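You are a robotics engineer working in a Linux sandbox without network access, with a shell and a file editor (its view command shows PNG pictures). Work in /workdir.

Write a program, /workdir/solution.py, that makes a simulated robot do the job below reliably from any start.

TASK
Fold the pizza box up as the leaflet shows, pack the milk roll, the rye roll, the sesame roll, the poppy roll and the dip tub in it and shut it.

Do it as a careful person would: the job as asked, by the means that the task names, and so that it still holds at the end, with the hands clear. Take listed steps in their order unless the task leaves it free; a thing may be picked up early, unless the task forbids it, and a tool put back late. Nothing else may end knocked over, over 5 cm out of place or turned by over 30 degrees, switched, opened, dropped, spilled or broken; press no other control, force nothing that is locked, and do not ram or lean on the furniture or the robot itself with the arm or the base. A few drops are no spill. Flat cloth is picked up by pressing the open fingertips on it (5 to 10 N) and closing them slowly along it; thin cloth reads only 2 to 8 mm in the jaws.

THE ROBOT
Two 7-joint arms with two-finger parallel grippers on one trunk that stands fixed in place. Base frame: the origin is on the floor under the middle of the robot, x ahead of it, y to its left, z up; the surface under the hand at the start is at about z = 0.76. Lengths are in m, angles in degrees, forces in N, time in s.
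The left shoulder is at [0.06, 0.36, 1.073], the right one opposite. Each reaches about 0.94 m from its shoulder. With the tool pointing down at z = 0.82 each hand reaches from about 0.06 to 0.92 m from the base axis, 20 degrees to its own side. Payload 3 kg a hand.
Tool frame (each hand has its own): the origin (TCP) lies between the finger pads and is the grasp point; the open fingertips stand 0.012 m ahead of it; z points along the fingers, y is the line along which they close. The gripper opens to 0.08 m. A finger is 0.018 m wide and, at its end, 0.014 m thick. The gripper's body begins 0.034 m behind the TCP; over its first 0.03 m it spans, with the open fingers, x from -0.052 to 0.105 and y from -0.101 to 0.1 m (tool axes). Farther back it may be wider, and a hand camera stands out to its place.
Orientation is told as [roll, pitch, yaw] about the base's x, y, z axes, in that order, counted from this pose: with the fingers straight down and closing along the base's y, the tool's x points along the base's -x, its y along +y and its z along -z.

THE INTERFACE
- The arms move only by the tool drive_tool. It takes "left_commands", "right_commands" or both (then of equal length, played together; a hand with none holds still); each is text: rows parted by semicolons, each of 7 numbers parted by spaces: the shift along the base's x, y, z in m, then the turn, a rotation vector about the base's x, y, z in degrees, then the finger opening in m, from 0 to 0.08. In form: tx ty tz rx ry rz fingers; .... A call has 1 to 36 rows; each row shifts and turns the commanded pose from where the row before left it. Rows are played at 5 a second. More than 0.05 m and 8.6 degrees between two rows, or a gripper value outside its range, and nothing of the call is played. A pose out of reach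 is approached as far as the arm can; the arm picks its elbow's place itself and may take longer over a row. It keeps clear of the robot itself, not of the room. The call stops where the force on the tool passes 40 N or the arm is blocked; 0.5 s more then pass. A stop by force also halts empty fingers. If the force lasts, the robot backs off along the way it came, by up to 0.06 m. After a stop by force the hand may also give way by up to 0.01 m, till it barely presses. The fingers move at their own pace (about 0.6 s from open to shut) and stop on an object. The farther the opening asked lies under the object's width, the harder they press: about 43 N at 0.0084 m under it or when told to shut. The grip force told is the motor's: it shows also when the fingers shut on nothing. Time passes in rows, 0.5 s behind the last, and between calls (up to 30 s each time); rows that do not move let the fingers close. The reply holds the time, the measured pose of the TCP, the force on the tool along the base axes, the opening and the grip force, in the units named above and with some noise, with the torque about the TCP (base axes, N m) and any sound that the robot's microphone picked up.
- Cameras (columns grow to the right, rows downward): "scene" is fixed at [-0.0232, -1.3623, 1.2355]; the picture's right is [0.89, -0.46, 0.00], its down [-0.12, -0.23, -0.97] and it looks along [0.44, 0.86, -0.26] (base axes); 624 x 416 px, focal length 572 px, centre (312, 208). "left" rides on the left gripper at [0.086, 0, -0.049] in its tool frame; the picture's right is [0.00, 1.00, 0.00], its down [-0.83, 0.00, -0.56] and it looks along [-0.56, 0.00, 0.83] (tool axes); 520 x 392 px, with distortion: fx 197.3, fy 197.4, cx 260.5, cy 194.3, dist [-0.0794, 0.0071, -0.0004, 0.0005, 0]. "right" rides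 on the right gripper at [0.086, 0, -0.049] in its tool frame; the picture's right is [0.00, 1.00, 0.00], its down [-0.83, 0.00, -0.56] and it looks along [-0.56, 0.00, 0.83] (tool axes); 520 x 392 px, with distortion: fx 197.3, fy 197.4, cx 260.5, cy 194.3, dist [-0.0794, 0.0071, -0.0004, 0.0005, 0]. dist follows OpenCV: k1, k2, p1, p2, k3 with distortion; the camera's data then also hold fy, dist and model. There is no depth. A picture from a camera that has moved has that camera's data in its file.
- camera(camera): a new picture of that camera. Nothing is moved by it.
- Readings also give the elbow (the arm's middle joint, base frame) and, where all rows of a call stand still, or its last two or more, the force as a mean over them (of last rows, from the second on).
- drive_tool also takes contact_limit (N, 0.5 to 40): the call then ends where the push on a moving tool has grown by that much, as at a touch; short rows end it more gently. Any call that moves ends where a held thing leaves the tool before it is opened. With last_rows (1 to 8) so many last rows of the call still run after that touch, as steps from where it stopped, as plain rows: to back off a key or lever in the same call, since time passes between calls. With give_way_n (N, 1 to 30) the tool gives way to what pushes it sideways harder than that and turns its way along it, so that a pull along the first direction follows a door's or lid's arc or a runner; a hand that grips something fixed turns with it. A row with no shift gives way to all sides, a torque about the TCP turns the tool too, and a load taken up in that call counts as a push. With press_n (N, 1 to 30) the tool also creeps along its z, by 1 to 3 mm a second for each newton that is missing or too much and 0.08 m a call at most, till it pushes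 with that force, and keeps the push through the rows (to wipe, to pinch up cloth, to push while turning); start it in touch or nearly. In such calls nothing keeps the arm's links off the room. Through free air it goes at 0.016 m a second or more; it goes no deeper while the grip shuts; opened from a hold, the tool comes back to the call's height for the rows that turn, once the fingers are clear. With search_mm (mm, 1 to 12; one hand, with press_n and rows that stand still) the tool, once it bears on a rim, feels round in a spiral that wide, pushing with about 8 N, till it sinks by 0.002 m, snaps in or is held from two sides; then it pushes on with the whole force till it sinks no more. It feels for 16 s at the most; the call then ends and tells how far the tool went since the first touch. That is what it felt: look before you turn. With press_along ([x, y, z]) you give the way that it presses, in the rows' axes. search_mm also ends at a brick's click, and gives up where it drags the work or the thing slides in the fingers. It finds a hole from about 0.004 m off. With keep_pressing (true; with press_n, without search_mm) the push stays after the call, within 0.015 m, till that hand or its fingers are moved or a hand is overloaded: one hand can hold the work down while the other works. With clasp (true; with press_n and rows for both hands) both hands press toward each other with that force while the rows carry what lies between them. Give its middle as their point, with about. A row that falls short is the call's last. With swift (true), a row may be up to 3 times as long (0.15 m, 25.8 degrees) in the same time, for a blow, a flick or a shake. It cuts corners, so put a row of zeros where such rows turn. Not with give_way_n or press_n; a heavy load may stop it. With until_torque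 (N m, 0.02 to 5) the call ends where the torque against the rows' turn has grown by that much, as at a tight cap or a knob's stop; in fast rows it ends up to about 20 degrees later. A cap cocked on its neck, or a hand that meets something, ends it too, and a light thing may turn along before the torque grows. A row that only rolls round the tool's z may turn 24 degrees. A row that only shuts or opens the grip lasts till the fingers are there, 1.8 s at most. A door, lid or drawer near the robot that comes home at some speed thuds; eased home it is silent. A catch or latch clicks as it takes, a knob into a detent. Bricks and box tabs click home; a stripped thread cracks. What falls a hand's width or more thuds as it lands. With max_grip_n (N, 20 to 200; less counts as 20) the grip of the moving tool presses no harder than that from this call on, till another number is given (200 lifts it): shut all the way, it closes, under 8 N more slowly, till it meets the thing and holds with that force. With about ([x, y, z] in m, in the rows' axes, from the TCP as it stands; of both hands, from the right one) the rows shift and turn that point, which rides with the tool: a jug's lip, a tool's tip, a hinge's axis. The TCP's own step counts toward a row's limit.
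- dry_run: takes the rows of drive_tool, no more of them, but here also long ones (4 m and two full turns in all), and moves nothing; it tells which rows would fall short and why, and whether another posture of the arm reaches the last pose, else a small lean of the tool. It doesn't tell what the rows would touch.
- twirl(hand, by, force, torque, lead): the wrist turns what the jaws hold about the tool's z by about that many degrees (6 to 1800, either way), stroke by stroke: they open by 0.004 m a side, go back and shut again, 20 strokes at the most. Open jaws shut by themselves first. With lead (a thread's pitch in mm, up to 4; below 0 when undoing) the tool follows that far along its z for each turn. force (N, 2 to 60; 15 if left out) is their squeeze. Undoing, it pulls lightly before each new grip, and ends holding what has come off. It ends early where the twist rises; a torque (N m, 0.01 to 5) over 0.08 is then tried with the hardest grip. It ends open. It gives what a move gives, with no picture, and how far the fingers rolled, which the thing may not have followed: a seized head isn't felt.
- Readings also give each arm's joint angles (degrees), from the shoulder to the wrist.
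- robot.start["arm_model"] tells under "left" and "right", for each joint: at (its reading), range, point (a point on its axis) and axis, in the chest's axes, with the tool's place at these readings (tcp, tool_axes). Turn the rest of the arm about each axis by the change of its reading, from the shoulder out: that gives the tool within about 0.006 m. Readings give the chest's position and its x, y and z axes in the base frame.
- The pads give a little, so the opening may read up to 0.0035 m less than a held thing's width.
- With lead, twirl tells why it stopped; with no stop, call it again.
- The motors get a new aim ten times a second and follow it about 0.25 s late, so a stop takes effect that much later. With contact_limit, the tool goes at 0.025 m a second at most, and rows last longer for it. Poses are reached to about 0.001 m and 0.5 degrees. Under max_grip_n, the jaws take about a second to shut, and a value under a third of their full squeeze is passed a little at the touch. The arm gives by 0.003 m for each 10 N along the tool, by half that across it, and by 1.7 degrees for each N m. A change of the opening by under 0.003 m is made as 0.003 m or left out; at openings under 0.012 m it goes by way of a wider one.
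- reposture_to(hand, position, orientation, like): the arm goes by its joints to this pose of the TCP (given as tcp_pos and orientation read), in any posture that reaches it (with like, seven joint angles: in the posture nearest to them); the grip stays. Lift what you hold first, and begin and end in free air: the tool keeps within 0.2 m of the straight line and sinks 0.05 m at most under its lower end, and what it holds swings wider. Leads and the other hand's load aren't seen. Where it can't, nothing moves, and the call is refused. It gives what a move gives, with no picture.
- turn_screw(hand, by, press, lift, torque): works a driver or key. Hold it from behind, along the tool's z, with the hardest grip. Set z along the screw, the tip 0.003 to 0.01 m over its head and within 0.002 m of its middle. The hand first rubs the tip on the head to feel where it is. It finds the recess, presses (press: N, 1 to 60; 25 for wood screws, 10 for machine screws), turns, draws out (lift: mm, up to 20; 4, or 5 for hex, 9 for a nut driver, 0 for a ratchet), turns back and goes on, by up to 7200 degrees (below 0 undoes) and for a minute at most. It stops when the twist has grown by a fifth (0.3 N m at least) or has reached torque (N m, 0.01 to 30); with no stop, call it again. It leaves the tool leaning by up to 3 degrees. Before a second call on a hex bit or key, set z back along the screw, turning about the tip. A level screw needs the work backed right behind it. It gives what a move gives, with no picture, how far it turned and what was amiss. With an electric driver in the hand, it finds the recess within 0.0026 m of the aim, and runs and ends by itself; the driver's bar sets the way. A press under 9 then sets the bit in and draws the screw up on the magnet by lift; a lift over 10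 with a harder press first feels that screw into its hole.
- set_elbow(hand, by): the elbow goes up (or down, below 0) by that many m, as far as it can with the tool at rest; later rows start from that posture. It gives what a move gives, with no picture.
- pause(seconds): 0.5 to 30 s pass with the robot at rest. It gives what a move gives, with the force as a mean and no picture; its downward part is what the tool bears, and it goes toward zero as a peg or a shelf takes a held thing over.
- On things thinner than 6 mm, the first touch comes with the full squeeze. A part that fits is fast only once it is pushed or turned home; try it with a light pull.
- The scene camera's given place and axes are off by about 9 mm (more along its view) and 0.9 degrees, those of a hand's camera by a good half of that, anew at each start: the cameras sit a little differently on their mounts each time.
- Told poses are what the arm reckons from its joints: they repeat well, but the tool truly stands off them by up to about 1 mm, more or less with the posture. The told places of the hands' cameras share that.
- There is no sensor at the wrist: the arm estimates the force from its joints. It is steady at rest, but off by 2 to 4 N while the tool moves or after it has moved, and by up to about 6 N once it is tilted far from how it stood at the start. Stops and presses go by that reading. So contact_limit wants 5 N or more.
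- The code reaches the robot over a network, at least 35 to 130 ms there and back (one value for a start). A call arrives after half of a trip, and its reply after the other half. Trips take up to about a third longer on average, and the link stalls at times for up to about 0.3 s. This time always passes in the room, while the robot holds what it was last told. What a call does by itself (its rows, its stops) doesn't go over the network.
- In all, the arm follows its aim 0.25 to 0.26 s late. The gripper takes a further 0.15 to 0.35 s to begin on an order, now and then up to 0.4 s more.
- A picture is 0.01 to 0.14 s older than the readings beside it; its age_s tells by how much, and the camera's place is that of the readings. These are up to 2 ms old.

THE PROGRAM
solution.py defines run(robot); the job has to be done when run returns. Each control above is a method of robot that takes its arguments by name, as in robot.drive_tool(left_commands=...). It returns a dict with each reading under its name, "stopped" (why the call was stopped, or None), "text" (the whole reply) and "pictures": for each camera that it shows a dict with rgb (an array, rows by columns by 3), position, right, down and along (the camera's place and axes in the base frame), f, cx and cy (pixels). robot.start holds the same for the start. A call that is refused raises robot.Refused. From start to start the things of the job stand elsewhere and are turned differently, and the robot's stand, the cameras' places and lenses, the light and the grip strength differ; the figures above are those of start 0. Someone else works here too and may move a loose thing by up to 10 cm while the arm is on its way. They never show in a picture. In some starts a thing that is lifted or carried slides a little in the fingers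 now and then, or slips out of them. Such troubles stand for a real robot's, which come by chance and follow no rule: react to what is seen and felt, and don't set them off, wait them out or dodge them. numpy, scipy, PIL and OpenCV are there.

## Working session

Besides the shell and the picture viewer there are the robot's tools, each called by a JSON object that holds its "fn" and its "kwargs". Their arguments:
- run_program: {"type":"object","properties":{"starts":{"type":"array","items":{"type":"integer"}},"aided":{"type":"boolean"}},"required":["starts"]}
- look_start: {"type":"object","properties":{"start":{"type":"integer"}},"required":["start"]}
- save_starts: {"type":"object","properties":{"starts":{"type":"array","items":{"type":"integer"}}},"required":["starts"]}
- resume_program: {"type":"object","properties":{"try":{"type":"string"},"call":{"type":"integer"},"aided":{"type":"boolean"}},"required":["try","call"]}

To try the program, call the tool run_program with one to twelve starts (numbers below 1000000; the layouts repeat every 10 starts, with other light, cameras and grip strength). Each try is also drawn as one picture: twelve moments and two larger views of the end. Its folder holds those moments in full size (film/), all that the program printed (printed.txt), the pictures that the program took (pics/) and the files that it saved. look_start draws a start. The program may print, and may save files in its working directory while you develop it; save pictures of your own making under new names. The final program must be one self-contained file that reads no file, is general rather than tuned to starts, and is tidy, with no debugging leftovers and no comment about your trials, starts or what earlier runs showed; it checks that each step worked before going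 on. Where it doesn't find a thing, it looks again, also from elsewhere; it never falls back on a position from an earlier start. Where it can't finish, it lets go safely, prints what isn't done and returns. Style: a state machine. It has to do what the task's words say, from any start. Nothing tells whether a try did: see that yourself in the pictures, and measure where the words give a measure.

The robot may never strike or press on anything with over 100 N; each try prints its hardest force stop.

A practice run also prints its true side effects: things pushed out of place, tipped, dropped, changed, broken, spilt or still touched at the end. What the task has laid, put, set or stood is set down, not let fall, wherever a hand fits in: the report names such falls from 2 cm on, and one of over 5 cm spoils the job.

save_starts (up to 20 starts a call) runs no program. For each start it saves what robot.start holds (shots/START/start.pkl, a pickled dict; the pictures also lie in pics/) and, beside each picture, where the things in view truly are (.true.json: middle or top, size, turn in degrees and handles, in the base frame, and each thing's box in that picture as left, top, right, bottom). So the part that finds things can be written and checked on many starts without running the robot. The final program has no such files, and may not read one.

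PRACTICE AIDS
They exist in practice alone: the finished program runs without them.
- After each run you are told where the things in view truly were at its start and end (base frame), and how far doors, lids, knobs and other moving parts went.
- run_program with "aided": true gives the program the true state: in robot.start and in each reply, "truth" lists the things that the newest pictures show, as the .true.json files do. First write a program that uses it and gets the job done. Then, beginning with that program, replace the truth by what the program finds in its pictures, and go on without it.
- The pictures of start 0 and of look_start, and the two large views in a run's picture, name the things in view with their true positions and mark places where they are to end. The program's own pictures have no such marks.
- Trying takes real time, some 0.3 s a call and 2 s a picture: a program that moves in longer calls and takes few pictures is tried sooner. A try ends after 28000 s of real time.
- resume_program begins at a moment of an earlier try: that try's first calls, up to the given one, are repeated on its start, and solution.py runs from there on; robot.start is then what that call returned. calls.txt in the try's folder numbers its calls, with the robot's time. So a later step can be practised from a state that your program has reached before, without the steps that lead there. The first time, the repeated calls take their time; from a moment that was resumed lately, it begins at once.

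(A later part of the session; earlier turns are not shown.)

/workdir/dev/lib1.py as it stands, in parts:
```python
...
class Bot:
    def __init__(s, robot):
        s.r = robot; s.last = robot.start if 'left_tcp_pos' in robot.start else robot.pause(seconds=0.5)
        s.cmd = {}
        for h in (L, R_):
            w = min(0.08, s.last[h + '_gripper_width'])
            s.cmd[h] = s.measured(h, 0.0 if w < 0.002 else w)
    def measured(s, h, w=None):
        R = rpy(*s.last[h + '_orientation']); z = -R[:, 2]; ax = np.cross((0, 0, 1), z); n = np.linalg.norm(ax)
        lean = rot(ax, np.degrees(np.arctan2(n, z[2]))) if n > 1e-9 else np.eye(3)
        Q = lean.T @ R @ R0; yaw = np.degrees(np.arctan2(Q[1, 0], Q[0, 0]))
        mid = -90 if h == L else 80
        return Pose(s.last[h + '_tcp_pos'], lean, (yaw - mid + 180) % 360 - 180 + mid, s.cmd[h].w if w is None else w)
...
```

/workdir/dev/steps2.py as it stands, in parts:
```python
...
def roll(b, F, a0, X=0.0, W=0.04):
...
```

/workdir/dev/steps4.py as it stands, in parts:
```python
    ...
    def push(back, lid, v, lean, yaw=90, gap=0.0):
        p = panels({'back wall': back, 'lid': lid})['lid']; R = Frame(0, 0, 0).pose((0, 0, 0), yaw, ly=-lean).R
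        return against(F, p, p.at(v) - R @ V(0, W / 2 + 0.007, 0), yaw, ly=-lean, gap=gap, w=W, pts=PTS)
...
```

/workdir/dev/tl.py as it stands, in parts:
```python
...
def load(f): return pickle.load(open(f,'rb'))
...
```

View /workdir/runs/045_start7/film.png

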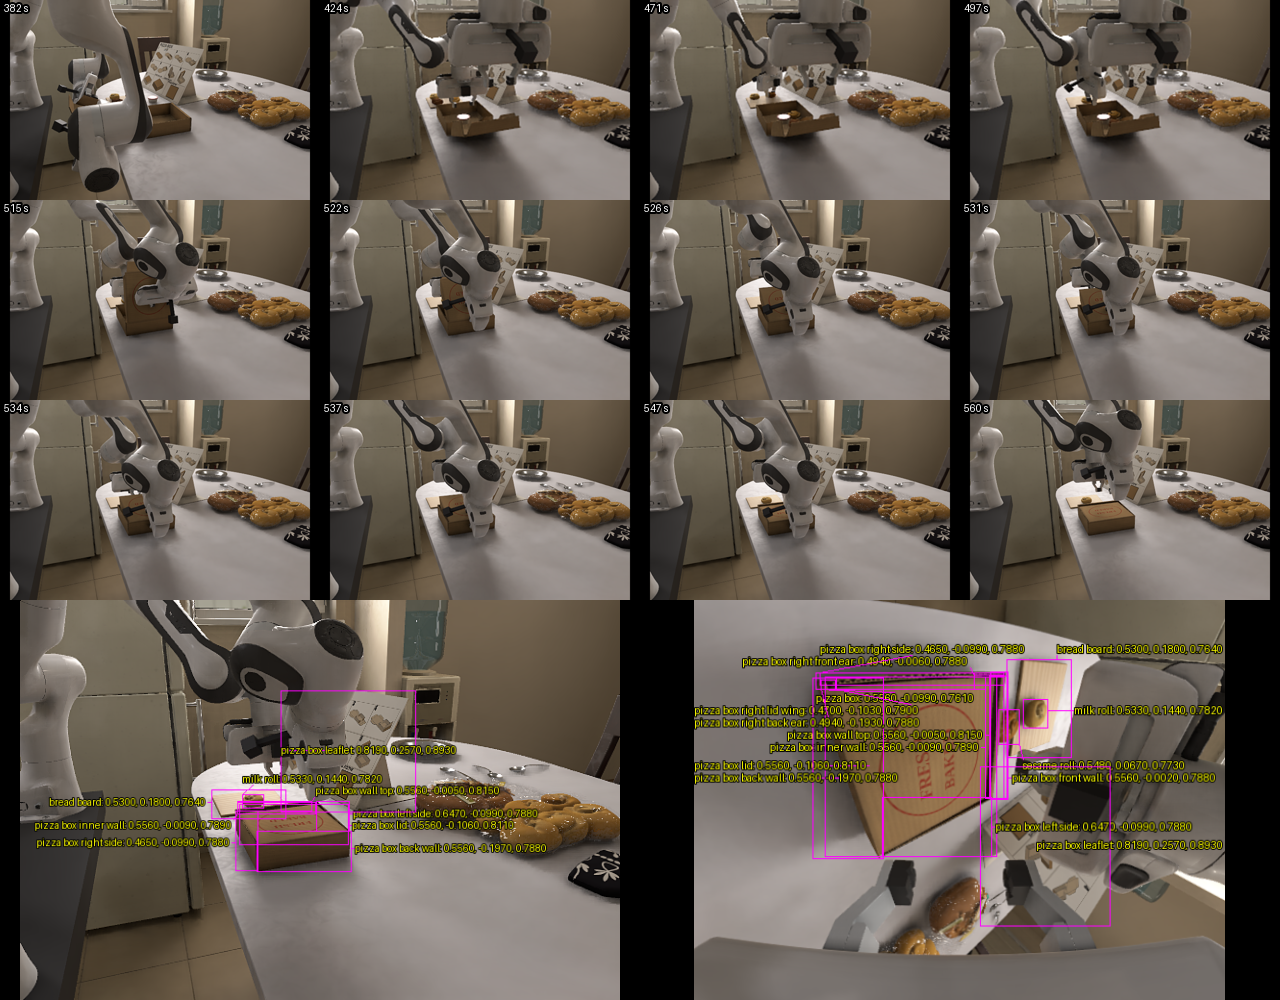

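```bash
cd /workdir
ls shots/7 shots/7/pics; python - <<'E'
import json,glob
for f in sorted(glob.glob('/workdir/shots/7/pics/*scene*.json')): print(f); print(open(f).read()[:1500])
E
```

```text
shots/7:
pics
start.pkl

shots/7/pics:
000_left.json
000_left.png
000_left.true.json
000_right.json
000_right.png
000_right.true.json
000_scene.json
000_scene.png
000_scene.true.json
/workdir/shots/7/pics/000_scene.json
{"position": [0.2963, -0.9908, 1.1755], "right": [0.9359, -0.3522, 0.0], "down": [-0.1153, -0.3063, -0.9449], "along": [0.3328, 0.8844, -0.3273], "f": 496.6, "cx": 312.0, "cy": 208.0, "age_s": 0.021}
/workdir/shots/7/pics/000_scene.true.json
{"time_s": 0.0, "things": [{"name": "pizza box", "centre": [0.586, -0.151, 0.761], "size": [0.183, 0.193, 0.003], "yaw": -171.0, "tilt": 0, "foot_top_z": [0.76, 0.763], "box": [240, 236, 373, 295]}, {"name": "milk roll", "centre": [0.487, 0.222, 0.782], "size": [0.054, 0.05, 0.027], "yaw": -90.0, "tilt": 0, "foot_top_z": [0.768, 0.795], "box": [207, 195, 228, 208]}, {"name": "pizza box inside", "top": [0.586, -0.153, 0.763], "size": [0.156, 0.156], "yaw": -171.0}, {"name": "rye roll", "centre": [0.487, 0.138, 0.781], "size": [0.054, 0.05, 0.027], "yaw": -65.0, "tilt": 0, "foot_top_z": [0.768, 0.795], "box": [211, 204, 236, 219]}, {"name": "sesame roll", "centre": [0.573, 0.222, 0.781], "size": [0.054, 0.05, 0.026], "yaw": -40.0, "tilt": 0, "foot_top_z": [0.768, 0.794], "box": [240, 191, 262, 204]}, {"name": "poppy roll", "centre": [0.573, 0.138, 0.781], "size": [0.054, 0.05, 0.027], "yaw": -15.0, "tilt": 0, "foot_top_z": [0.768, 0.795], "box": [248, 201, 270, 214]}, {"name": "dip tub", "centre": [0.667, 0.129, 0.773], "size": [0.053, 0.053, 0.026], "yaw": -85.0, "tilt": 0, "foot_top_z": [0.76, 0.786], "box": [286, 199, 308,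 215]}, {"name": "pizza box right side", "centre": [0.47, -0.171, 0.761], "moves": "turns", "axis": [-0.16, 0.99, 0.0], "pivot": [0.496, -0.166, 0.761], "now": 0.0, "shut_open": [90.0, 0.0], "box": [215, 254, 283, 302]}, {"name": "pizza box right back ear", "centre": [0.49, -0.291, 0.761], "handles": [[0.498, -0.313, 0.761]], "moves": "turns", "axis": [-0.9
```

```bash
cd /workdir; python - <<'E'
import cv2,numpy as np,json
rows=[]
for r in range(5):
    row=[]
    for s in (2*r,2*r+1+10):
        for c in ('left','right'):
            im=cv2.imread(f'shots/{s}/pics/000_{c}.png'); im=cv2.resize(im,(400,300),interpolation=cv2.INTER_AREA); cv2.putText(im,f'{s}{c[0]}',(5,20),0,0.7,(255,255,255),2); row.append(im)
    rows.append(np.hstack(row))
cv2.imwrite('tmp/v.png',np.vstack(rows))
for s in range(20):
    T={}
    for c in ('scene','left','right'):
        T.update({t['name']:t for t in json.load(open(f'shots/{s}/pics/000_{c}.true.json'))['things']})
    b=T['pizza box']; print(s,b['centre'],b['size'],b['yaw'],[ (k.split()[0],T[k]['centre'][:2],T[k]['size'][:2]) for k in ('bread board','dip tub','pizza box leaflet') if k in T], [k for k in T if 'pizza' not in k and 'roll' not in k and k not in('bread board','dip tub')])
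E
```

```text
0 [0.604, -0.255, 0.761] [0.183, 0.193, 0.003] -178.0 [('dip', [0.669, 0.04], [0.053, 0.053])] []
1 [0.627, -0.153, 0.761] [0.183, 0.193, 0.003] 165.0 [('bread', [0.53, 0.18], [0.16, 0.17]), ('dip', [0.671, 0.11], [0.053, 0.053]), ('pizza', [0.83, 0.26], [0.42, 0.193])] []
2 [0.549, -0.22, 0.761] [0.183, 0.193, 0.003] -157.0 [('dip', [0.621, 0.085], [0.053, 0.053]), ('pizza', [0.78, 0.21], [0.42, 0.193])] []
3 [0.608, -0.288, 0.761] [0.183, 0.193, 0.003] -171.0 [('dip', [0.671, 0.062], [0.053, 0.053])] []
4 [0.563, -0.32, 0.761] [0.183, 0.193, 0.003] -164.0 [('bread', [0.53, 0.03], [0.16, 0.17]), ('dip', [0.666, -0.011], [0.053, 0.053]), ('pizza', [0.83, 0.11], [0.42, 0.193])] []
5 [0.717, -0.247, 0.761] [0.183, 0.193, 0.003] -176.0 [('bread', [0.627, 0.136], [0.16, 0.17]), ('dip', [0.775, 0.09], [0.053, 0.053]), ('pizza', [0.93, 0.21], [0.42, 0.193])] []
6 [0.552, -0.187, 0.761] [0.183, 0.193, 0.003] 150.0 [('bread', [0.48, 0.202], [0.16, 0.17]), ('dip', [0.625, 0.14], [0.053, 0.053]), ('pizza', [0.78, 0.26], [0.42, 0.193])] []
7 [0.586, -0.151, 0.761] [0.183, 0.193, 0.003] -171.0 [('bread', [0.53, 0.18], [0.16, 0.17]), ('dip', [0.667, 0.129], [0.053, 0.053])] []
8 [0.614, -0.148, 0.761] [0.183, 0.193, 0.003] -175.0 [('bread', [0.527, 0.179], [0.16, 0.17]), ('dip', [0.668, 0.147], [0.053, 0.053]), ('pizza', [0.83, 0.26], [0.42, 0.193])] []
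9 [0.676, -0.15, 0.761] [0.183, 0.193, 0.003] -165.0 [('bread', [0.626, 0.161], [0.16, 0.17]), ('dip', [0.766, 0.132], [0.053, 0.053])] []
10 [0.604, -0.254, 0.761] [0.183, 0.193, 0.003] -178.0 [('bread', [0.525, 0.078], [0.16, 0.17]), ('dip', [0.669, 0.04], [0.053, 0.053])] []
11 [0.627, -0.153, 0.761] [0.183, 0.193, 0.003] 165.0 [('bread', [0.53, 0.18], [0.16, 0.17]), ('dip', [0.671, 0.11], [0.053, 0.053])] []
12 [0.549, -0.22, 0.761] [0.183, 0.193, 0.003] -157.0 [('bread', [0.48, 0.13], [0.16, 0.17]), ('dip', [0.621, 0.085], [0.053, 0.053]), ('pizza', [0.78, 0.21], [0.42, 0.193])] []
13 [0.608, -0.288, 0.761] [0.183, 0.193, 0.003] -171.0 [('dip', [0.671, 0.062], [0.053, 0.053]), ('pizza', [0.83, 0.16], [0.42, 0.193])] []
14 [0.563, -0.32, 0.761] [0.183, 0.193, 0.003] -164.0 [('dip', [0.666, -0.012], [0.053, 0.053])] []
15 [0.717, -0.247, 0.761] [0.183, 0.193, 0.003] -176.0 [('bread', [0.627, 0.136], [0.16, 0.17]), ('dip', [0.775, 0.09], [0.053, 0.053])] []
16 [0.552, -0.187, 0.761] [0.183, 0.193, 0.003] 150.0 [('bread', [0.48, 0.202], [0.16, 0.17]), ('dip', [0.625, 0.14], [0.053, 0.053]), ('pizza', [0.78, 0.26], [0.42, 0.193])] []
17 [0.586, -0.151, 0.761] [0.183, 0.193, 0.003] -171.0 [('bread', [0.53, 0.18], [0.16, 0.17]), ('dip', [0.667, 0.129], [0.053, 0.053]), ('pizza', [0.819, 0.258], [0.42, 0.193])] []
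18 [0.614, -0.149, 0.761] [0.183, 0.193, 0.003] -175.0 [('bread', [0.527, 0.179], [0.16, 0.17]), ('dip', [0.668, 0.147], [0.053, 0.053]), ('pizza', [0.83, 0.26], [0.42, 0.193])] []
19 [0.676, -0.15, 0.761] [0.183, 0.193, 0.003] -165.0 [('bread', [0.626, 0.161], [0.16, 0.17]), ('dip', [0.766, 0.132], [0.053, 0.053])] []
```

View /workdir/tmp/v.png

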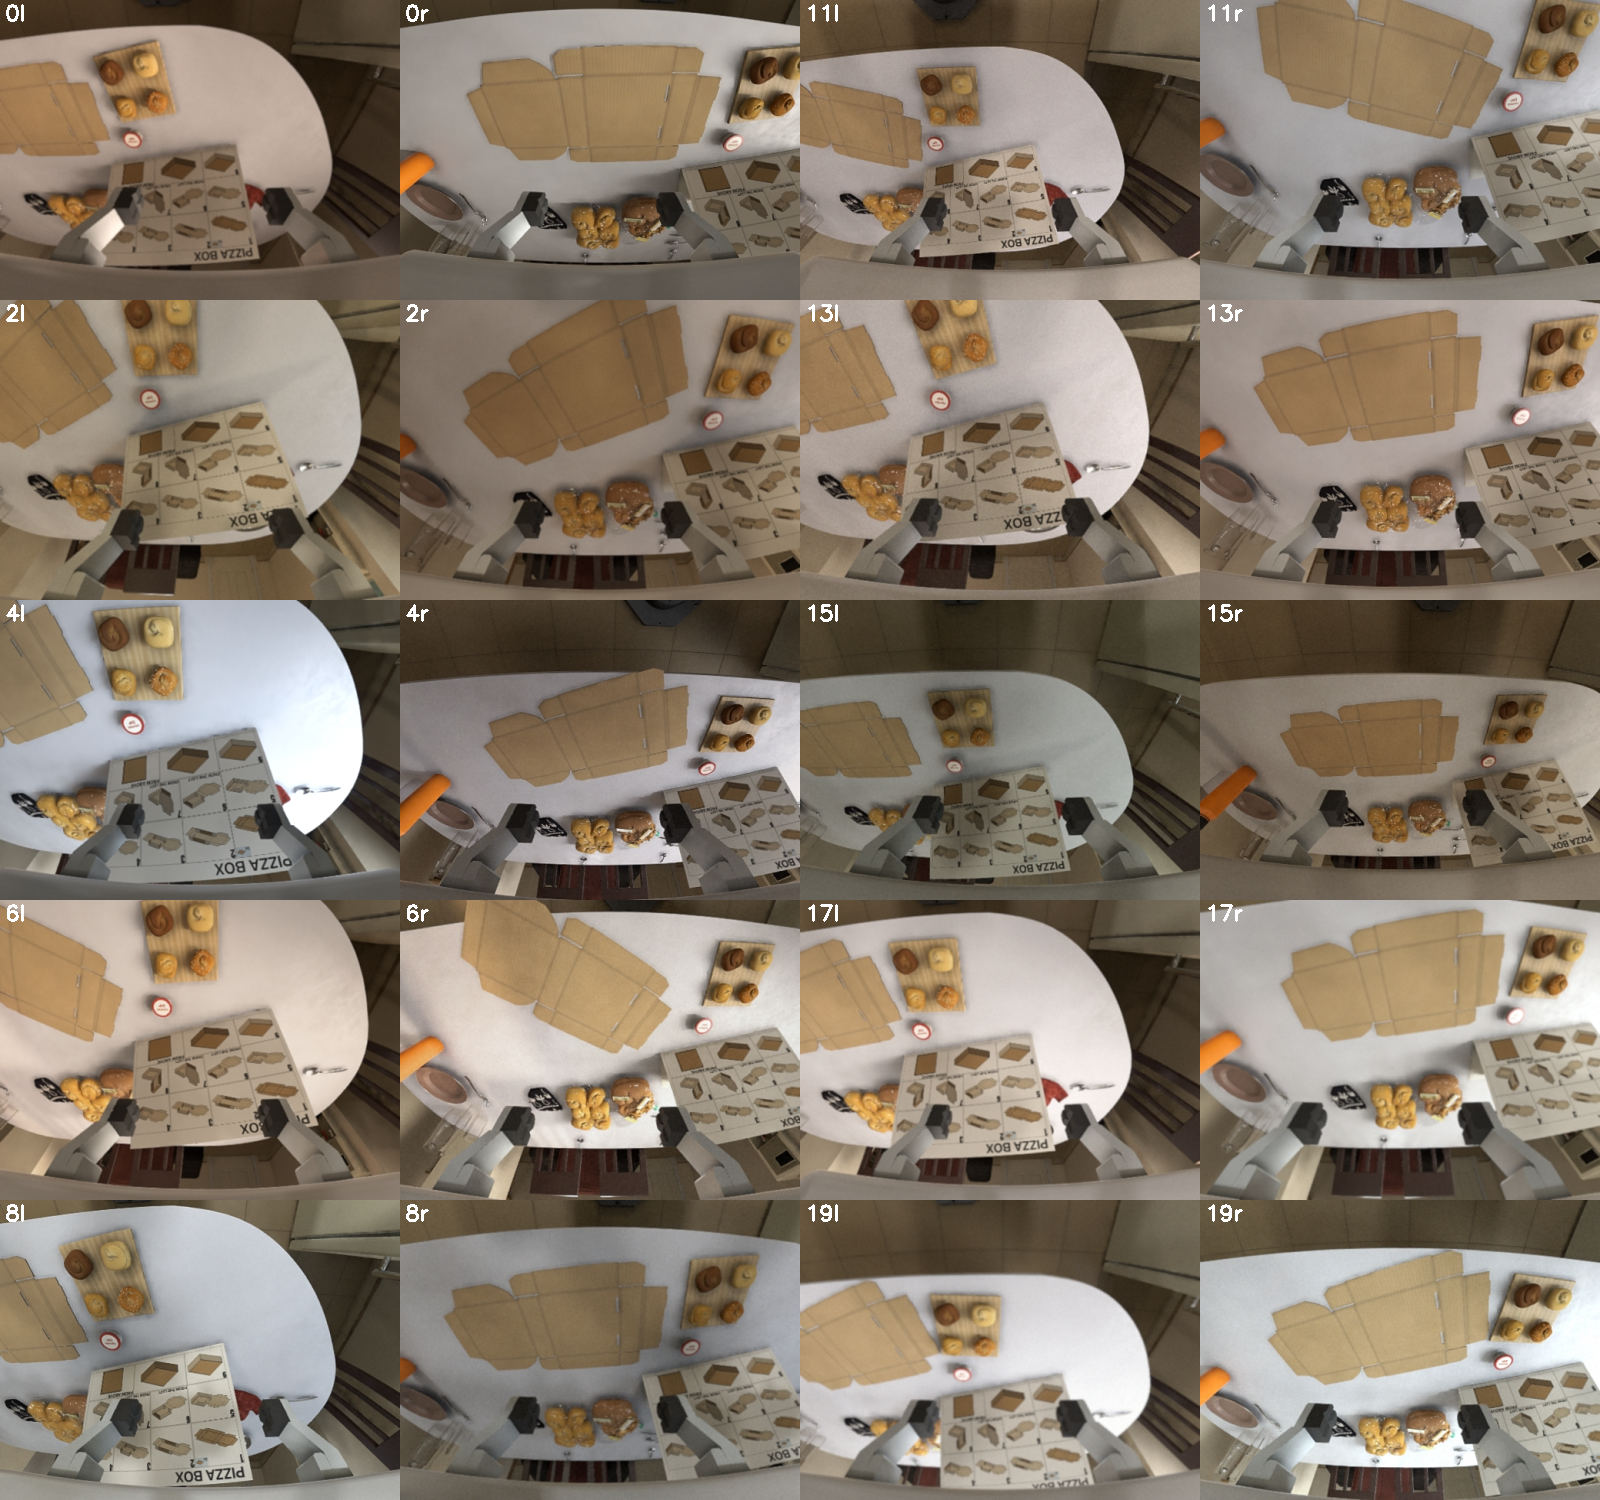

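```bash
cd /workdir
mkdir -p fin; cat shots/7/pics/000_right.json; echo; python - <<'E'
import pickle
s=pickle.load(open('/workdir/shots/7/start.pkl','rb')); print(s.keys()); print({k:v for k,v in s['pictures']['left'].items() if k!='rgb'})
for i in range(0,20,2):
    s=pickle.load(open(f'/workdir/shots/{i}/start.pkl','rb')); p=s['pictures']['left']; print(i,p['rgb'].shape,p['f'],p.get('dist'),p['position'],s['left_tcp_pos'],p['along'])
E
cat > fin/a_geom.py <<'E'
"""Folds the pizza box, packs four rolls and the dip tub in it and shuts it."""
import cv2
import numpy as np
from scipy.optimize import least_squares
from scipy.spatial.transform import Rotation

LEFT, RIGHT = 'left', 'right'
HANDS = (LEFT, RIGHT)
TABLE_Z = 0.76
TIP = 0.012
TOOL_DOWN = np.diag([-1.0, 1.0, -1.0])


class Failed(Exception):
    """A step cannot be finished."""


# ---------------------------------------------------------------- geometry

def vec(*a):
    return np.array(a, float)


def sin(degrees):
    return np.sin(np.radians(degrees))


def cos(degrees):
    return np.cos(np.radians(degrees))


def unit(a):
    return a / np.maximum(np.linalg.norm(a, axis=-1, keepdims=True), 1e-12)


def turn(axis, degrees):
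    return Rotation.from_rotvec(np.radians(degrees) * unit(vec(*axis))).as_matrix()


def wrap(degrees, near=0.0):
    return (degrees - near + 180) % 360 - 180 + near


class Pose:
    """A hand: its TCP, its lean from upright, its yaw (not wrapped) and its opening."""

    def __init__(self, p, lean, yaw, width):
        self.p, self.lean, self.yaw, self.width = vec(*p), lean, yaw, width
        self.axes = lean @ turn((0, 0, 1), yaw) @ TOOL_DOWN

    @staticmethod
    def from_axes(p, axes, near, width):
        back = -axes[:, 2]
        hinge = np.cross((0, 0, 1), back)
        lean = turn(hinge, np.degrees(np.arctan2(np.linalg.norm(hinge), back[2])))
        flat = lean.T @ axes @ TOOL_DOWN
        return Pose(p, lean, wrap(np.degrees(np.arctan2(flat[1, 0], flat[0, 0])), near), width)

    def moved(self, shift):
        return Pose(self.p + shift, self.lean, self.yaw, self.width)

    def raised(self, dz):
        return self.moved(vec(0, 0, dz))

    def opened(self, width):
        return Pose(self.p, self.lean, self.yaw, width)

    def toward(self, other, share):
        swing = Rotation.from_matrix(other.lean @ self.lean.T).as_rotvec()
        return Pose(self.p + share * (other.p - self.p), Rotation.from_rotvec(share * swing).as_matrix() @ self.lean,
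                    self.yaw + share * (other.yaw - self.yaw), other.width)


class Frame:
    """A frame on the table. In the box's frame +y is the front and +x the side far from the robot at first."""

    def __init__(self, x, y, angle):
        self.x, self.y, self.angle = x, y, angle
        self.origin, self.axes = vec(x, y, TABLE_Z), turn((0, 0, 1), angle)

    def world(self, points):
        return self.origin + np.asarray(points, float) @ self.axes.T

    def local(self, points):
        return (np.asarray(points, float) - self.origin) @ self.axes

    def way(self, *direction):
        return self.axes @ vec(*direction)

    def toward(self, other, share):
        return Frame(*((1 - share) * vec(self.x, self.y, self.angle) + share * vec(other.x, other.y, other.angle)))

    def pose(self, at, yaw, lean_x=0.0, lean_y=0.0, width=0.0, on=(0, 0, 0)):
        """The point `on` (tool axes, from between the fingertips) lies at `at`; the wrist leans toward +x and +y."""
        lean = self.axes @ turn((1, 0, 0), -lean_y) @ turn((0, 1, 0), lean_x) @ self.axes.T
        pose = Pose(self.world(at), lean, self.angle + yaw, width)
        return pose.moved(-pose.axes @ (vec(*on) + vec(0, 0, TIP)))


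BASE = Frame(0.0, 0.0, 0.0)
E
cat > fin/b_box.py <<'E'


# ---------------------------------------------------------------- the box

CARD = 0.003
HALF_X, HALF_Y, WALL = 0.0915, 0.0965, 0.053
NEAR, FAR = -1, 1
FRONT, BACK = 1, -1


def both_ways(*half):
    return list(half) + [(u, -v) for u, v in half[::-1]]


def cut_blank():
    """Panel: parent, hinge point and direction away from the hinge (in the parent), outline (away from, along the hinge)."""
    cut = {'base': (None, None, None, both_ways((-HALF_Y, HALF_X), (HALF_Y, HALF_X))),
           'front wall': ('base', (HALF_Y, 0), (1, 0), both_ways((0, 0.089), (0.054, 0.089))),
           'wall top': ('front wall', (0.054, 0), (1, 0), both_ways((0, 0.089), (0.007, 0.089))),
           'inner wall': ('wall top', (0.007, 0), (1, 0), both_ways((0, 0.089), (0.0525, 0.089))),
           'back wall': ('base', (-HALF_Y, 0), (-1, 0), both_ways((0, 0.089), (WALL, 0.089))),
           'lid': ('back wall', (WALL, 0), (1, 0), both_ways((0, 0.088), (0.1835, 0.088))),
           'flap': ('lid', (0.1835, 0), (1, 0), both_ways((0, 0.086), (0.046, 0.072)))}
    ear = ((0, 0.002), (0.058, 0.002), (0.058, 0.040), (0.046, 0.0515), (0, 0.0515))
    wing = ((0, 0.004), (0.02, 0.013), (0.036, 0.034), (0.045, 0.065), (0.045, 0.165), (0, 0.18))
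    for side in (NEAR, FAR):
        cut['side', side] = ('base', (0, side * HALF_X), (0, side), both_ways((0, 0.093), (WALL, 0.093)))
        cut['wing', side] = ('lid', (0, -side * 0.088), (0, -side), [(u, side * v) for u, v in wing])
        for end in (FRONT, BACK):
            way = -side * end
            cut['ear', side, end] = (('side', side), (0, way * 0.093), (0, way), [(u, -way * v) for u, v in ear])
    return cut


CUT = cut_blank()


class Panel:
    """A panel in the box's frame: u leads away from its hinge, v along it, n is its inner face's normal."""

    def __init__(self, origin, u, v, n, outline):
        self.origin, self.u, self.v, self.n, self.outline = origin, u, v, n, np.array(outline, float)

    def at(self, u, v=0.0, n=0.0):
        return self.origin + np.multiply.outer(u, self.u) + np.multiply.outer(v, self.v) + n * self.n

    def covers(self, points):
        u, v = (points - self.origin) @ self.u, (points - self.origin) @ self.v
        corners = self.outline
        edges = np.roll(corners, -1, 0) - corners
        sides = edges[:, 0] * (v[:, None] - corners[:, 1]) - edges[:, 1] * (u[:, None] - corners[:, 0])
        return (sides >= 0).all(1) | (sides <= 0).all(1)

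    def crosses(self, eye, points):
        """Whether the rays from the eye through the points meet the panel."""
        rays = points - eye
        reach = (self.origin - eye) @ self.n / (rays @ self.n + 1e-12)
        return (reach > 0) & self.covers(eye + reach[:, None] * rays)


def fold(angles):
    """All panels, with the creases at these angles."""
    panels = {'base': Panel(vec(0, 0, CARD / 2), vec(0, 1, 0), vec(1, 0, 0), vec(0, 0, 1), CUT['base'][3])}
    for name, (parent, hinge, away, outline) in CUT.items():
        if parent:
            p, c, s = panels[parent], cos(angles.get(name, 0.0)), sin(angles.get(name, 0.0))
            u, v = away[0] * p.u + away[1] * p.v, away[0] * p.v - away[1] * p.u
            panels[name] = Panel(p.at(*hinge), c * u + s * p.n, v, c * p.n - s * u, outline)
    return panels


def edge_samples(outline, spacing=0.007):
    """Rows of u, v and the outward direction, all round an outline."""
    corners, rows = np.array(outline, float), []
    for a, b in zip(corners, np.roll(corners, -1, 0)):
        count = max(1, round(np.linalg.norm(b - a) / spacing))
        out = unit(vec(b[1] - a[1], a[0] - b[0]))
        out *= np.sign(out @ (a - corners.mean(0)))
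        rows += [(*(a + (b - a) * (i + 0.5) / count), *out) for i in range(count)]
    return np.array(rows)


EDGES = {name: edge_samples(cut[3]) for name, cut in CUT.items()}
EDGE_OWNERS = np.concatenate([[i] * len(rows) for i, rows in enumerate(EDGES.values())])


def edge_points(panels):
    return np.vstack([panels[name].at(rows[:, 0], rows[:, 1]) for name, rows in EDGES.items()])


def finger_points(width=0.0, fingers=(-1, 1)):
    """Points on the fingers' surface, in tool axes from between the fingertips."""
    ring = ((-1, 0), (0, 0), (1, 0), (-1, 0.5), (1, 0.5), (-1, 1), (-0.5, 1), (0, 1), (0.5, 1), (1, 1))
    return np.array([(a * np.interp(d, (0, 0.046), (0.009, 0.0105)),
                      finger * (width / 2 + b * np.interp(d, (0, 0.036), (0.014, 0.0264))), -d)
                     for d in np.linspace(0, 0.046, 47) for finger in fingers for a, b in ring])


def against(frame, panel, at, yaw, lean_x=0.0, lean_y=0.0, gap=0.0, width=0.0, fingers=(-1, 1), way=None):
    """Fingertips at `at`, moved along `way` (else outward) till the fingers just touch the panel's outer face."""
    way = -panel.n if way is None else vec(*way)
    points = at + finger_points(width, fingers) @ BASE.pose(at, yaw, lean_x, lean_y).axes.T
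    depth = ((points - panel.origin) @ panel.n + CARD / 2) / -(way @ panel.n)
    over = panel.covers(points + depth[:, None] * way)
    return frame.pose(at + ((depth[over] if over.any() else depth).max() + gap) * way, yaw, lean_x, lean_y, width)
E
cat > fin/c_see.py <<'E'


# ---------------------------------------------------------------- seeing

def robot_spheres(readings):
    """Spheres (x, y, z, radius) that cover both hands and forearms."""
    spheres = []
    for hand in HANDS:
        tcp, half = vec(*readings[hand + '_tcp_pos']), readings[hand + '_gripper_width'] / 2
        axes = Rotation.from_euler('xyz', readings[hand + '_orientation'], degrees=True).as_matrix() @ TOOL_DOWN
        parts = [((0, y, -0.062), 0.036) for y in np.linspace(-0.085, 0.085, 9)]
        parts += [((0, side * (half + y), z), r) for side in (-1, 1)
                  for y, z, r in ((0.006, 0.004, 0.017), (0.009, -0.01, 0.018), (0.013, -0.026, 0.021))]
        parts += [((0, 0, z), 0.055) for z in (-0.11, -0.15, -0.2)] + [((0.088, 0, -0.062), 0.03)]
        spheres += [(*(tcp + axes @ at), radius) for at, radius in parts]
        wrist, elbow = tcp - 0.21 * axes[:, 2], vec(*readings[hand + '_elbow'])
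        spheres += [(*(wrist + share * (elbow - wrist)), 0.085) for share in np.linspace(0.15, 1, 7)]
    return np.array(spheres)


class View:
    """A hand camera's picture. `mount` corrects the camera's told place (shift, turn) in its own axes."""

    def __init__(self, hand, picture, spheres, mount):
        self.hand, self.picture, self.mount = hand, picture, mount
        self.told = np.array([picture['right'], picture['down'], picture['along']], float)
        self.rgb = picture['rgb'].astype(np.float32) + 4
        self.warmth = np.log(self.rgb[..., 0] / self.rgb[..., 2])
        self.spheres = spheres[np.linalg.norm(spheres[:, :3] - picture['position'], axis=1) > spheres[:, 3] + 0.01]
        light = self.rgb[:len(self.rgb) * 2 // 3, :, 2]
        white = light > np.percentile(light, 88)
        self.white = np.median(self.warmth[:len(light)][white]) if white.any() else 0.0

    def eye(self, mount=None):
        mount = self.mount if mount is None else mount
        return self.picture['position'] + mount[:3] @ self.told, Rotation.from_rotvec(mount[3:]).as_matrix().T @ self.told

    def project(self, points, mount=None):
        place, axes = self.eye(mount)
        seen, lens = (points - place) @ axes.T, self.picture
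        x, y = (seen[..., i] / np.maximum(seen[..., 2], 1e-3) for i in (0, 1))
        k1, k2, p1, p2, k3 = lens.get('dist', (0, 0, 0, 0, 0))
        r2 = np.minimum(x * x + y * y, 4.0)
        gain = 1 + r2 * (k1 + r2 * (k2 + r2 * k3))
        x, y = (x * gain + 2 * p1 * x * y + p2 * (r2 + 2 * x * x) * (r2 < 4),
                y * gain + 2 * p2 * x * y + p1 * (r2 + 2 * y * y) * (r2 < 4))
        return np.stack([lens['f'] * x + lens['cx'], lens.get('fy', lens['f']) * y + lens['cy']], -1)

    def shows(self, points, margin=6):
        """Whether the points lie in the picture and are not hidden by the robot."""
        place, axes = self.eye()
        pixels, (rows, columns) = self.project(points), self.warmth.shape
        inside = (pixels > margin).all(-1) & (pixels < vec(columns, rows) - margin).all(-1)
        rays, centres = unit(points - place), self.spheres[:, :3] - place
        along = rays @ centres.T
        hidden = (along > 0) & ((centres ** 2).sum(1) - along ** 2 < self.spheres[:, 3] ** 2)
        return inside & (rays @ axes[2] > 0.4) & ~hidden.any(-1)

    @staticmethod
    def sample(image, pixels):
        flat = pixels.reshape(-1, pixels.shape[-2], 2).astype(np.float32)
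        values = cv2.remap(image, flat[..., 0], flat[..., 1], cv2.INTER_LINEAR, borderMode=cv2.BORDER_REPLICATE)
        return values.reshape(pixels.shape[:-1] + image.shape[2:])


def silhouette(view, frame, angles):
    """The edge samples that outline the box in a view: their numbers, places and outward directions (box frame)."""
    panels, eye = fold(angles), frame.local(view.eye()[0])
    points = edge_points(panels)
    flat = np.vstack([np.outer(rows[:, 2], panels[name].u) + np.outer(rows[:, 3], panels[name].v)
                      for name, rows in EDGES.items()])
    normals = np.array([panels[name].n for name in EDGES])[EDGE_OWNERS]
    out = unit(np.cross(points - eye, np.cross(flat, normals)))
    out *= np.where((out * flat).sum(1) < 0, -1, 1)[:, None]
    lips = out * (CARD / 2 * np.abs((out * normals).sum(1)))[:, None]
    free = view.shows(frame.world(points))
    for step in (0.0008, 0.005):
        for panel in panels.values():
            free &= ~panel.crosses(eye, points + lips + step * out)
    return np.flatnonzero(free), lips[free], out[free], points[free]


def find_edges(view, frame, angles, reach):
    """Where card meets table near the box's outline: sample numbers, lips, pixels, normals, and which were found."""
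    numbers, lips, out, points = silhouette(view, frame, angles)
    if not len(numbers):
        return numbers, lips, np.zeros((0, 2)), np.zeros((0, 2)), np.zeros(0, bool)
    along = np.cross(out, unit(points - frame.local(view.eye()[0])))
    pixels = view.project(frame.world(points + lips))
    tangents = unit(view.project(frame.world(points + lips + 0.001 * along)) - pixels)
    normals = tangents[:, ::-1] * (1, -1)
    normals *= np.sign(((view.project(frame.world(points + lips + 0.001 * out)) - pixels) * normals).sum(1))[:, None]
    steps = np.arange(-reach - 3, reach + 3.1, 0.5)
    line = pixels[:, None] + steps[:, None] * normals[:, None]
    rgb = np.mean([view.sample(view.rgb, line + side * tangents[:, None]) for side in (-1.2, 0, 1.2)], 0)
    warmth = np.log(rgb[..., 0] / rgb[..., 2]) - view.white
    inner = sum(warmth[:, i:i - 12] for i in range(4)) / 4
    outer = sum(warmth[:, i:len(steps) - 12 + i] for i in range(9, 13)) / 4
    drop = np.where((outer < 0.33) & (inner > 0.36), inner - outer, 0)
    best, each = np.argmax(drop * (1 - 0.3 * np.abs(steps[6:-6]) / reach), 1), np.arange(len(numbers))
    high, low = inner[each, best], outer[each, best]
    window = warmth[each[:, None], best[:, None] + np.arange(13)]
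    share = np.clip((window - low[:, None]) / np.maximum(high - low, 0.05)[:, None], 0, 1)
    offset = steps[best] + 0.5 * (share.sum(1) - 0.5)
    return numbers, lips, pixels + offset[:, None] * normals, normals, drop[each, best] > 0.27


def fit_box(views, frame, angles, creases=(), calibrate=False, reaches=(9, 5, 3)):
    """Fits the box's place and these creases (and the cameras' mounts) to the outline in the views."""
    mounts = {view.hand: view.mount for view in views} if calibrate else {}
    prior = np.concatenate([[frame.x, frame.y, frame.angle], [angles.get(name, 0.0) for name in creases], *mounts.values()])
    spread = np.concatenate([[0.02, 0.02, 8], [15] * len(creases), *[[0.005] * 3 + [0.01] * 3] * len(mounts)])

    def unpack(z):
        values = prior + spread * z
        return (Frame(*values[:3]), {**angles, **dict(zip(creases, values[3:]))},
                dict(zip(mounts, values[3 + len(creases):].reshape(-1, 6))))

    def misfit(z):
        place, bends, trial = unpack(z)
        points = edge_points(fold(bends))
        errors = [((view.project(place.world(points[numbers] + lips), trial.get(view.hand)) - pixels) * normals).sum(1)[found]
                  for view, (numbers, lips, pixels, normals, found) in zip(views, edges)]
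        return np.concatenate([*errors, z])

    z = np.zeros(len(prior))
    for reach in reaches:
        edges = [find_edges(view, *unpack(z)[:2], reach) for view in views]
        z = least_squares(misfit, z, loss='cauchy', f_scale=reach / 5, diff_step=None, max_nfev=12).x
        for hand, mount in unpack(z)[2].items():
            mounts[hand][:] = mount
    return unpack(z)[:2]


def agreement(views, frame, angles, names=None):
    """How many outline samples (of these panels) the views confirm, and how many they could."""
    wanted = [i for i, name in enumerate(EDGES) if names is None or name in names]
    confirmed = total = 0
    for view in views:
        numbers, lips, pixels, normals, found = find_edges(view, frame, angles, 3)
        expected = view.project(frame.world(edge_points(fold(angles))[numbers] + lips))
        mine = np.isin(EDGE_OWNERS[numbers], wanted)
        confirmed += int((found & mine & (np.linalg.norm(pixels - expected, axis=1) < 1.6)).sum())
        total += int(mine.sum())
    return confirmed, total


def search_box(views, frame, angles, shift, swing):
    """The place within `shift` and `swing` of a frame where the box's outline parts card from table best."""
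    grid = np.arange(-shift, shift + 1e-6, 0.012)
    places = np.stack(np.meshgrid(frame.x + grid, frame.y + grid, [TABLE_Z]), -1).reshape(-1, 1, 3).astype(np.float32)
    turns = frame.angle + np.arange(-swing, swing + 1e-6, 4.0)
    scores = np.zeros((len(turns), len(places)))
    for view in views:
        bright = view.rgb[..., 0] > 0.45 * np.percentile(view.rgb[..., 0], 80)
        warm = view.warmth - view.white > 0.35
        colour = cv2.GaussianBlur(bright * np.where(warm, 1, -1).astype(np.float32), (0, 0), 2)
        colour[[0, -1]], colour[:, [0, -1]] = 0, 0
        if any(angles.values()):
            _, _, out, points = silhouette(view, frame, angles)
        else:
            points, out = flat_outline()
        keep = slice(0, None, max(1, len(points) // 60))
        for i, angle in enumerate(turns if len(points) else ()):
            inner, outer = (view.sample(colour, view.project(places + (points + step * out)[keep] @ turn((0, 0, 1), angle).T))
                            for step in (-0.012, 0.012))
            scores[i] += np.minimum(inner, -outer).sum(1)
    i, k = np.unravel_index(scores.argmax(), scores.shape)
    return Frame(float(places[k, 0, 0]), float(places[k, 0, 1]), wrap(turns[i]))


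def flat_outline():
    panels = fold({})
    points = edge_points(panels)
    out = np.vstack([np.outer(rows[:, 2], panels[name].u) + np.outer(rows[:, 3], panels[name].v) for name, rows in EDGES.items()])
    free = ~np.any([panel.covers(points + 0.012 * out) for panel in panels.values()], 0)
    return points[free], out[free]
E
cat > tmp/vt.py <<'E'
import glob, pickle, json, time, sys
exec(''.join(open(f).read() for f in sorted(glob.glob('/workdir/fin/[a-c]*.py'))))
def start_views(i):
    s=pickle.load(open(f'/workdir/shots/{i}/start.pkl','rb')); sp=robot_spheres(s)
    T={}
    for c in ('scene','left','right'): T.update({t['name']:t for t in json.load(open(f'/workdir/shots/{i}/pics/000_{c}.true.json'))['things']})
    return [View(h,s['pictures'][h],sp,np.zeros(6)) for h in HANDS],T
def draw(v,F,ang,k=2,reach=3):
    im=cv2.resize(v.picture['rgb'][...,::-1],None,fx=k,fy=k,interpolation=cv2.INTER_CUBIC).copy()
    n,l,px,nr,ok=find_edges(v,F,ang,reach); ex=v.project(F.world(edge_points(fold(ang))[n]+l))
    for p,e,o in zip(px,ex,ok):
        cv2.circle(im,tuple(np.round((e+.5)*k-.5).astype(int)),1,(255,0,0) if o else (0,0,255),-1)
        if o and np.linalg.norm(p-e)>1: cv2.line(im,tuple(np.round((e+.5)*k-.5).astype(int)),tuple(np.round((p+.5)*k-.5).astype(int)),(0,255,0),1)
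    return im
E
cat > tmp/v1.py <<'E'
exec(open('/workdir/tmp/vt.py').read())
for i in range(20):
    V,T=start_views(i); t=time.time()
    F=search_box(V[1:],Frame(0.6,-0.2,0),{},0.3,90); t1=time.time()-t
    G,_=fit_box(V[1:],F,{}); b=T['pizza box']
    print(i,'coarse %.3f %.3f %.0f'%(F.x,F.y,F.angle),'err %.1f %.1f %.1f'%((G.x-b['centre'][0])*1e3,(G.y-b['centre'][1])*1e3,wrap(G.angle-b['yaw']-180)),agreement(V[1:],G,{}),'%.1fs %.1fs'%(t1,time.time()-t-t1),'white %.2f %.2f'%(V[0].white,V[1].white))
E
python tmp/v1.py
```

```text
{"position": [0.4327, -0.1925, 1.1787], "right": [-0.0012, 1.0, -0.0006], "down": [0.827, 0.0013, 0.5623], "along": [0.5623, 0.0002, -0.827], "f": 197.3, "cx": 260.5, "cy": 194.3, "fy": 197.4, "dist": [-0.0794, 0.0071, -0.0004, 0.0005, 0], "model": "radial", "age_s": 0.041}
dict_keys(['stopped', 'text', 'time_s', 'left_tcp_pos', 'left_orientation', 'left_contact_force', 'left_ft_torque', 'left_gripper_width', 'left_finger_force', 'left_joint angles', 'left_elbow', 'right_tcp_pos', 'right_orientation', 'right_contact_force', 'right_ft_torque', 'right_gripper_width', 'right_finger_force', 'right_joint angles', 'right_elbow', 'chest position', 'chest axes', 'pictures', 'arm_model'])
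{'position': array([0.4092, 0.2049, 1.2031]), 'right': array([ 2.0e-04,  1.0e+00, -1.1e-03]), 'down': array([8.266e-01, 4.000e-04, 5.630e-01]), 'along': array([ 0.563 , -0.001 , -0.8266]), 'f': 197.3, 'cx': 260.5, 'cy': 194.3, 'fy': 197.4, 'dist': array([-0.0794,  0.0071, -0.0004,  0.0005,  0.    ]), 'model': 'radial', 'age_s': 0.036}
0 (392, 520, 3) 197.3 [-0.0794  0.0071 -0.0004  0.0005  0.    ] [0.4357 0.2367 1.1496] [0.5216, 0.2361, 1.1009] [ 5.635e-01 -6.000e-04 -8.262e-01]
2 (392, 520, 3) 197.3 [-0.0794  0.0071 -0.0004  0.0005  0.    ] [0.507  0.2204 1.1881] [0.5928, 0.2193, 1.1396] [ 5.626e-01  2.000e-04 -8.268e-01]
4 (392, 520, 3) 197.3 [-0.0794  0.0071 -0.0004  0.0005  0.    ] [0.5252 0.1464 1.1067] [0.6113, 0.1469, 1.0578] [ 0.5616  0.0009 -0.8275]
6 (392, 520, 3) 197.3 [-0.0794  0.0071 -0.0004  0.0005  0.    ] [0.4885 0.2418 1.1719] [0.5752, 0.2421, 1.1235] [ 0.562   0.0014 -0.8271]
8 (392, 520, 3) 197.3 [-0.0794  0.0071 -0.0004  0.0005  0.    ] [0.4708 0.3764 1.1058] [0.5574, 0.3765, 1.0574] [ 0.5609  0.002  -0.8279]
10 (392, 520, 3) 197.3 [-0.0794  0.0071 -0.0004  0.0005  0.    ] [0.4228 0.251  1.1173] [0.5082, 0.2511, 1.0687] [ 5.645e-01  4.000e-04 -8.255e-01]
12 (392, 520, 3) 197.3 [-0.0794  0.0071 -0.0004  0.0005  0.    ] [0.4944 0.1744 1.1075] [0.5801, 0.1742, 1.0586] [ 5.623e-01 -6.000e-04 -8.270e-01]
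14 (392, 520, 3) 197.3 [-0.0794  0.0071 -0.0004  0.0005  0.    ] [0.3291 0.5824 1.1852] [0.4159, 0.5826, 1.1365] [ 5.627e-01 -1.000e-04 -8.267e-01]
16 (392, 520, 3) 197.3 [-0.0794  0.0071 -0.0004  0.0005  0.    ] [0.4526 0.2424 1.1503] [0.5384, 0.2433, 1.1017] [ 0.5622  0.0017 -0.827 ]
18 (392, 520, 3) 197.3 [-0.0794  0.0071 -0.0004  0.0005  0.    ] [0.3912 0.2932 1.1127] [0.4772, 0.2926, 1.064] [ 5.622e-01  5.000e-04 -8.270e-01]
0 coarse 0.600 -0.248 2 err 3.8 -2.1 -0.1 (96, 257) 1.0s 0.1s white 0.18 0.06
1 coarse 0.624 -0.164 -14 err 5.0 -6.3 0.7 (103, 256) 1.0s 0.1s white -0.00 0.08
2 coarse 0.552 -0.224 22 err 1.6 -1.1 0.2 (200, 238) 0.9s 0.1s white 0.08 0.15
3 coarse 0.612 -0.296 10 err -2.4 -4.2 1.3 (126, 229) 0.9s 0.1s white 0.04 -0.01
4 coarse 0.564 -0.320 14 err 1.5 -0.9 -0.4 (228, 258) 0.9s 0.1s white -0.03 -0.00
5 coarse 0.720 -0.248 2 err -2.6 -1.2 0.1 (241, 257) 0.6s 0.1s white 0.08 0.10
6 coarse 0.564 -0.188 -30 err 5.1 -3.8 0.5 (200, 224) 0.9s 0.1s white 0.13 0.05
7 coarse 0.588 -0.152 10 err 7.3 -6.4 0.3 (97, 257) 0.9s 0.1s white 0.01 0.04
8 coarse 0.612 -0.152 6 err -3.1 -4.5 0.2 (202, 257) 1.0s 0.1s white -0.05 -0.02
9 coarse 0.672 -0.152 14 err 1.8 -6.0 -0.1 (104, 257) 0.9s 0.1s white -0.10 -0.06
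10 coarse 0.600 -0.260 2 err -2.7 -8.2 -0.8 (105, 258) 1.0s 0.1s white 0.03 0.04
11 coarse 0.624 -0.152 -14 err -0.5 0.7 -0.5 (154, 199) 0.9s 0.1s white 0.06 0.01
12 coarse 0.552 -0.224 22 err -3.2 -6.3 0.9 (124, 192) 0.9s 0.1s white -0.01 0.12
13 coarse 0.612 -0.296 10 err 4.0 -3.1 -0.4 (227, 258) 0.9s 0.1s white 0.06 0.08
14 coarse 0.564 -0.320 14 err 1.1 -1.7 -0.5 (81, 257) 0.8s 0.1s white 0.00 0.17
15 coarse 0.708 -0.248 6 err -3.5 0.2 0.3 (228, 257) 1.0s 0.1s white 0.01 0.14
16 coarse 0.564 -0.188 -30 err 9.0 -6.7 -0.1 (151, 176) 1.0s 0.1s white 0.04 0.03
17 coarse 0.576 -0.164 10 err -7.0 -8.3 0.5 (226, 258) 1.0s 0.1s white 0.05 0.02
18 coarse 0.612 -0.152 6 err -0.7 -3.1 -0.0 (112, 257) 1.2s 0.1s white 0.04 0.09
19 coarse 0.684 -0.152 14 err 1.3 -1.0 0.1 (234, 257) 1.0s 0.1s white -0.00 -0.04
```

```bash
cd /workdir; cat > tmp/v2.py <<'E'
exec(open('/workdir/tmp/vt.py').read())
acc=0;n=0; res={}
gx,gy=np.meshgrid(np.arange(-.40,.23,.0004),np.arange(-.16,.16,.0004)); G=np.stack([gy,gx,0*gx+0.003],-1)
for i in range(20):
    V,T=start_views(i); v=V[1]
    F=search_box([v],Frame(0.6,-0.2,0),{},0.3,40); F,_=fit_box([v],F,{}); F,_=fit_box([v],F,{},calibrate=True)
    a=agreement([v],F,{}); nn,l,px,nr,ok=find_edges(v,F,{},3); P=edge_points(fold({}))[nn]; ex=v.project(F.world(P+l)); e=((px-ex)*nr).sum(1)
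    _,_,out,_=silhouette(v,F,{}); sc=np.abs(((v.project(F.world(P+l+0.001*unit(out*[1,1,0])))-ex)*nr).sum(1))
    print(i,a,np.round(v.mount[:3]*1e3,1),np.round(np.degrees(v.mount[3:]),2),'rms %.2f mean %.2f'%(e[ok].std(),e[ok].mean()))
    for k,x in zip(nn[ok],(e/sc)[ok]): res.setdefault(k,[]).append(x)
    if a[1]>250: im=v.sample(v.rgb,v.project(F.world(G))); acc=acc+im/np.median(im,(0,1))*[190,150,100]; n+=1
im=np.clip(acc/n,0,255).astype(np.uint8)[...,::-1].copy()
for p in fold({}).values():
    X=p.at(p.outline[:,0],p.outline[:,1]); cv2.polylines(im,[np.round(np.stack([(X[:,1]+.4)/.0004,(X[:,0]+.16)/.0004],1)).astype(np.int32)],True,(255,0,0),1)
P=edge_points(fold({}))
for j,(k,x) in enumerate(sorted(res.items())):
    if j%3==0: cv2.putText(im,'%.1f'%np.median(x),(int((P[k,1]+.4)/.0004)-12,int((P[k,0]+.16)/.0004)),0,0.45,(0,0,200),1)
cv2.imwrite('tmp/v.png',im)
E
python tmp/v2.py
```

```text
0 (240, 257) [  0.2   0.8 -11. ] [-0.35 -0.79 -0.1 ] rms 0.67 mean -0.08
1 (246, 256) [  0.2   0.9 -11.1] [-0.14 -0.51 -0.13] rms 0.58 mean -0.12
2 (223, 239) [ 0.2  0.6 -1.7] [-0.69 -0.21 -0.12] rms 0.69 mean -0.07
3 (212, 234) [ 0.2  0.5 -8. ] [-0.3   0.04  0.02] rms 0.77 mean -0.09
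4 (232, 257) [ 0.2 -1.7  3.8] [-0.67 -0.25 -0.15] rms 0.58 mean -0.06
5 (244, 257) [ 0.2 -1.6  1.6] [-0.75 -0.19 -0.13] rms 0.44 mean -0.09
6 (209, 224) [ 0.4 -1.1  3.2] [ 0.03 -1.15 -0.08] rms 0.45 mean -0.06
7 (246, 257) [ -0.1   0.3 -11.4] [-1.09 -0.07 -0.04] rms 0.50 mean -0.09
8 (238, 257) [ 0.  -0.2 -0.3] [-1.22  0.09  0.06] rms 0.60 mean -0.10
9 (246, 257) [ 0.1  0.3 -7.9] [-1.32 -0.37 -0.16] rms 0.53 mean -0.10
10 (243, 258) [ 0.1  0.5 -6.6] [-0.98 -0.18 -0.11] rms 0.58 mean -0.09
11 (199, 206) [ 0.4  0.8 -6.3] [-0.3  -1.12 -0.07] rms 0.56 mean -0.07
12 (188, 194) [ 0.3  1.  -6.8] [ 0.15 -0.66 -0.11] rms 0.58 mean -0.07
13 (238, 258) [ 0.2  0.7 -2.1] [-0.62 -0.13 -0.09] rms 0.67 mean -0.07
14 (229, 257) [ -0.    0.8 -11.5] [-0.35 -0.08 -0.05] rms 0.65 mean -0.07
15 (246, 257) [ 0.1  0.8 -3.3] [-0.48 -0.04 -0.03] rms 0.49 mean -0.08
16 (173, 178) [ 0.1  1.1 -6.3] [ 0.09 -0.17 -0.1 ] rms 0.52 mean -0.06
17 (238, 258) [ 0.1 -1.7  5.1] [-0.76 -0.19 -0.12] rms 0.57 mean -0.08
18 (243, 257) [ 0.3  0.4 -6.1] [-1.27 -0.75 -0.11] rms 0.56 mean -0.09
19 (238, 257) [ 0.3 -1.5  3.3] [-0.37 -0.63 -0.13] rms 0.65 mean -0.06
```

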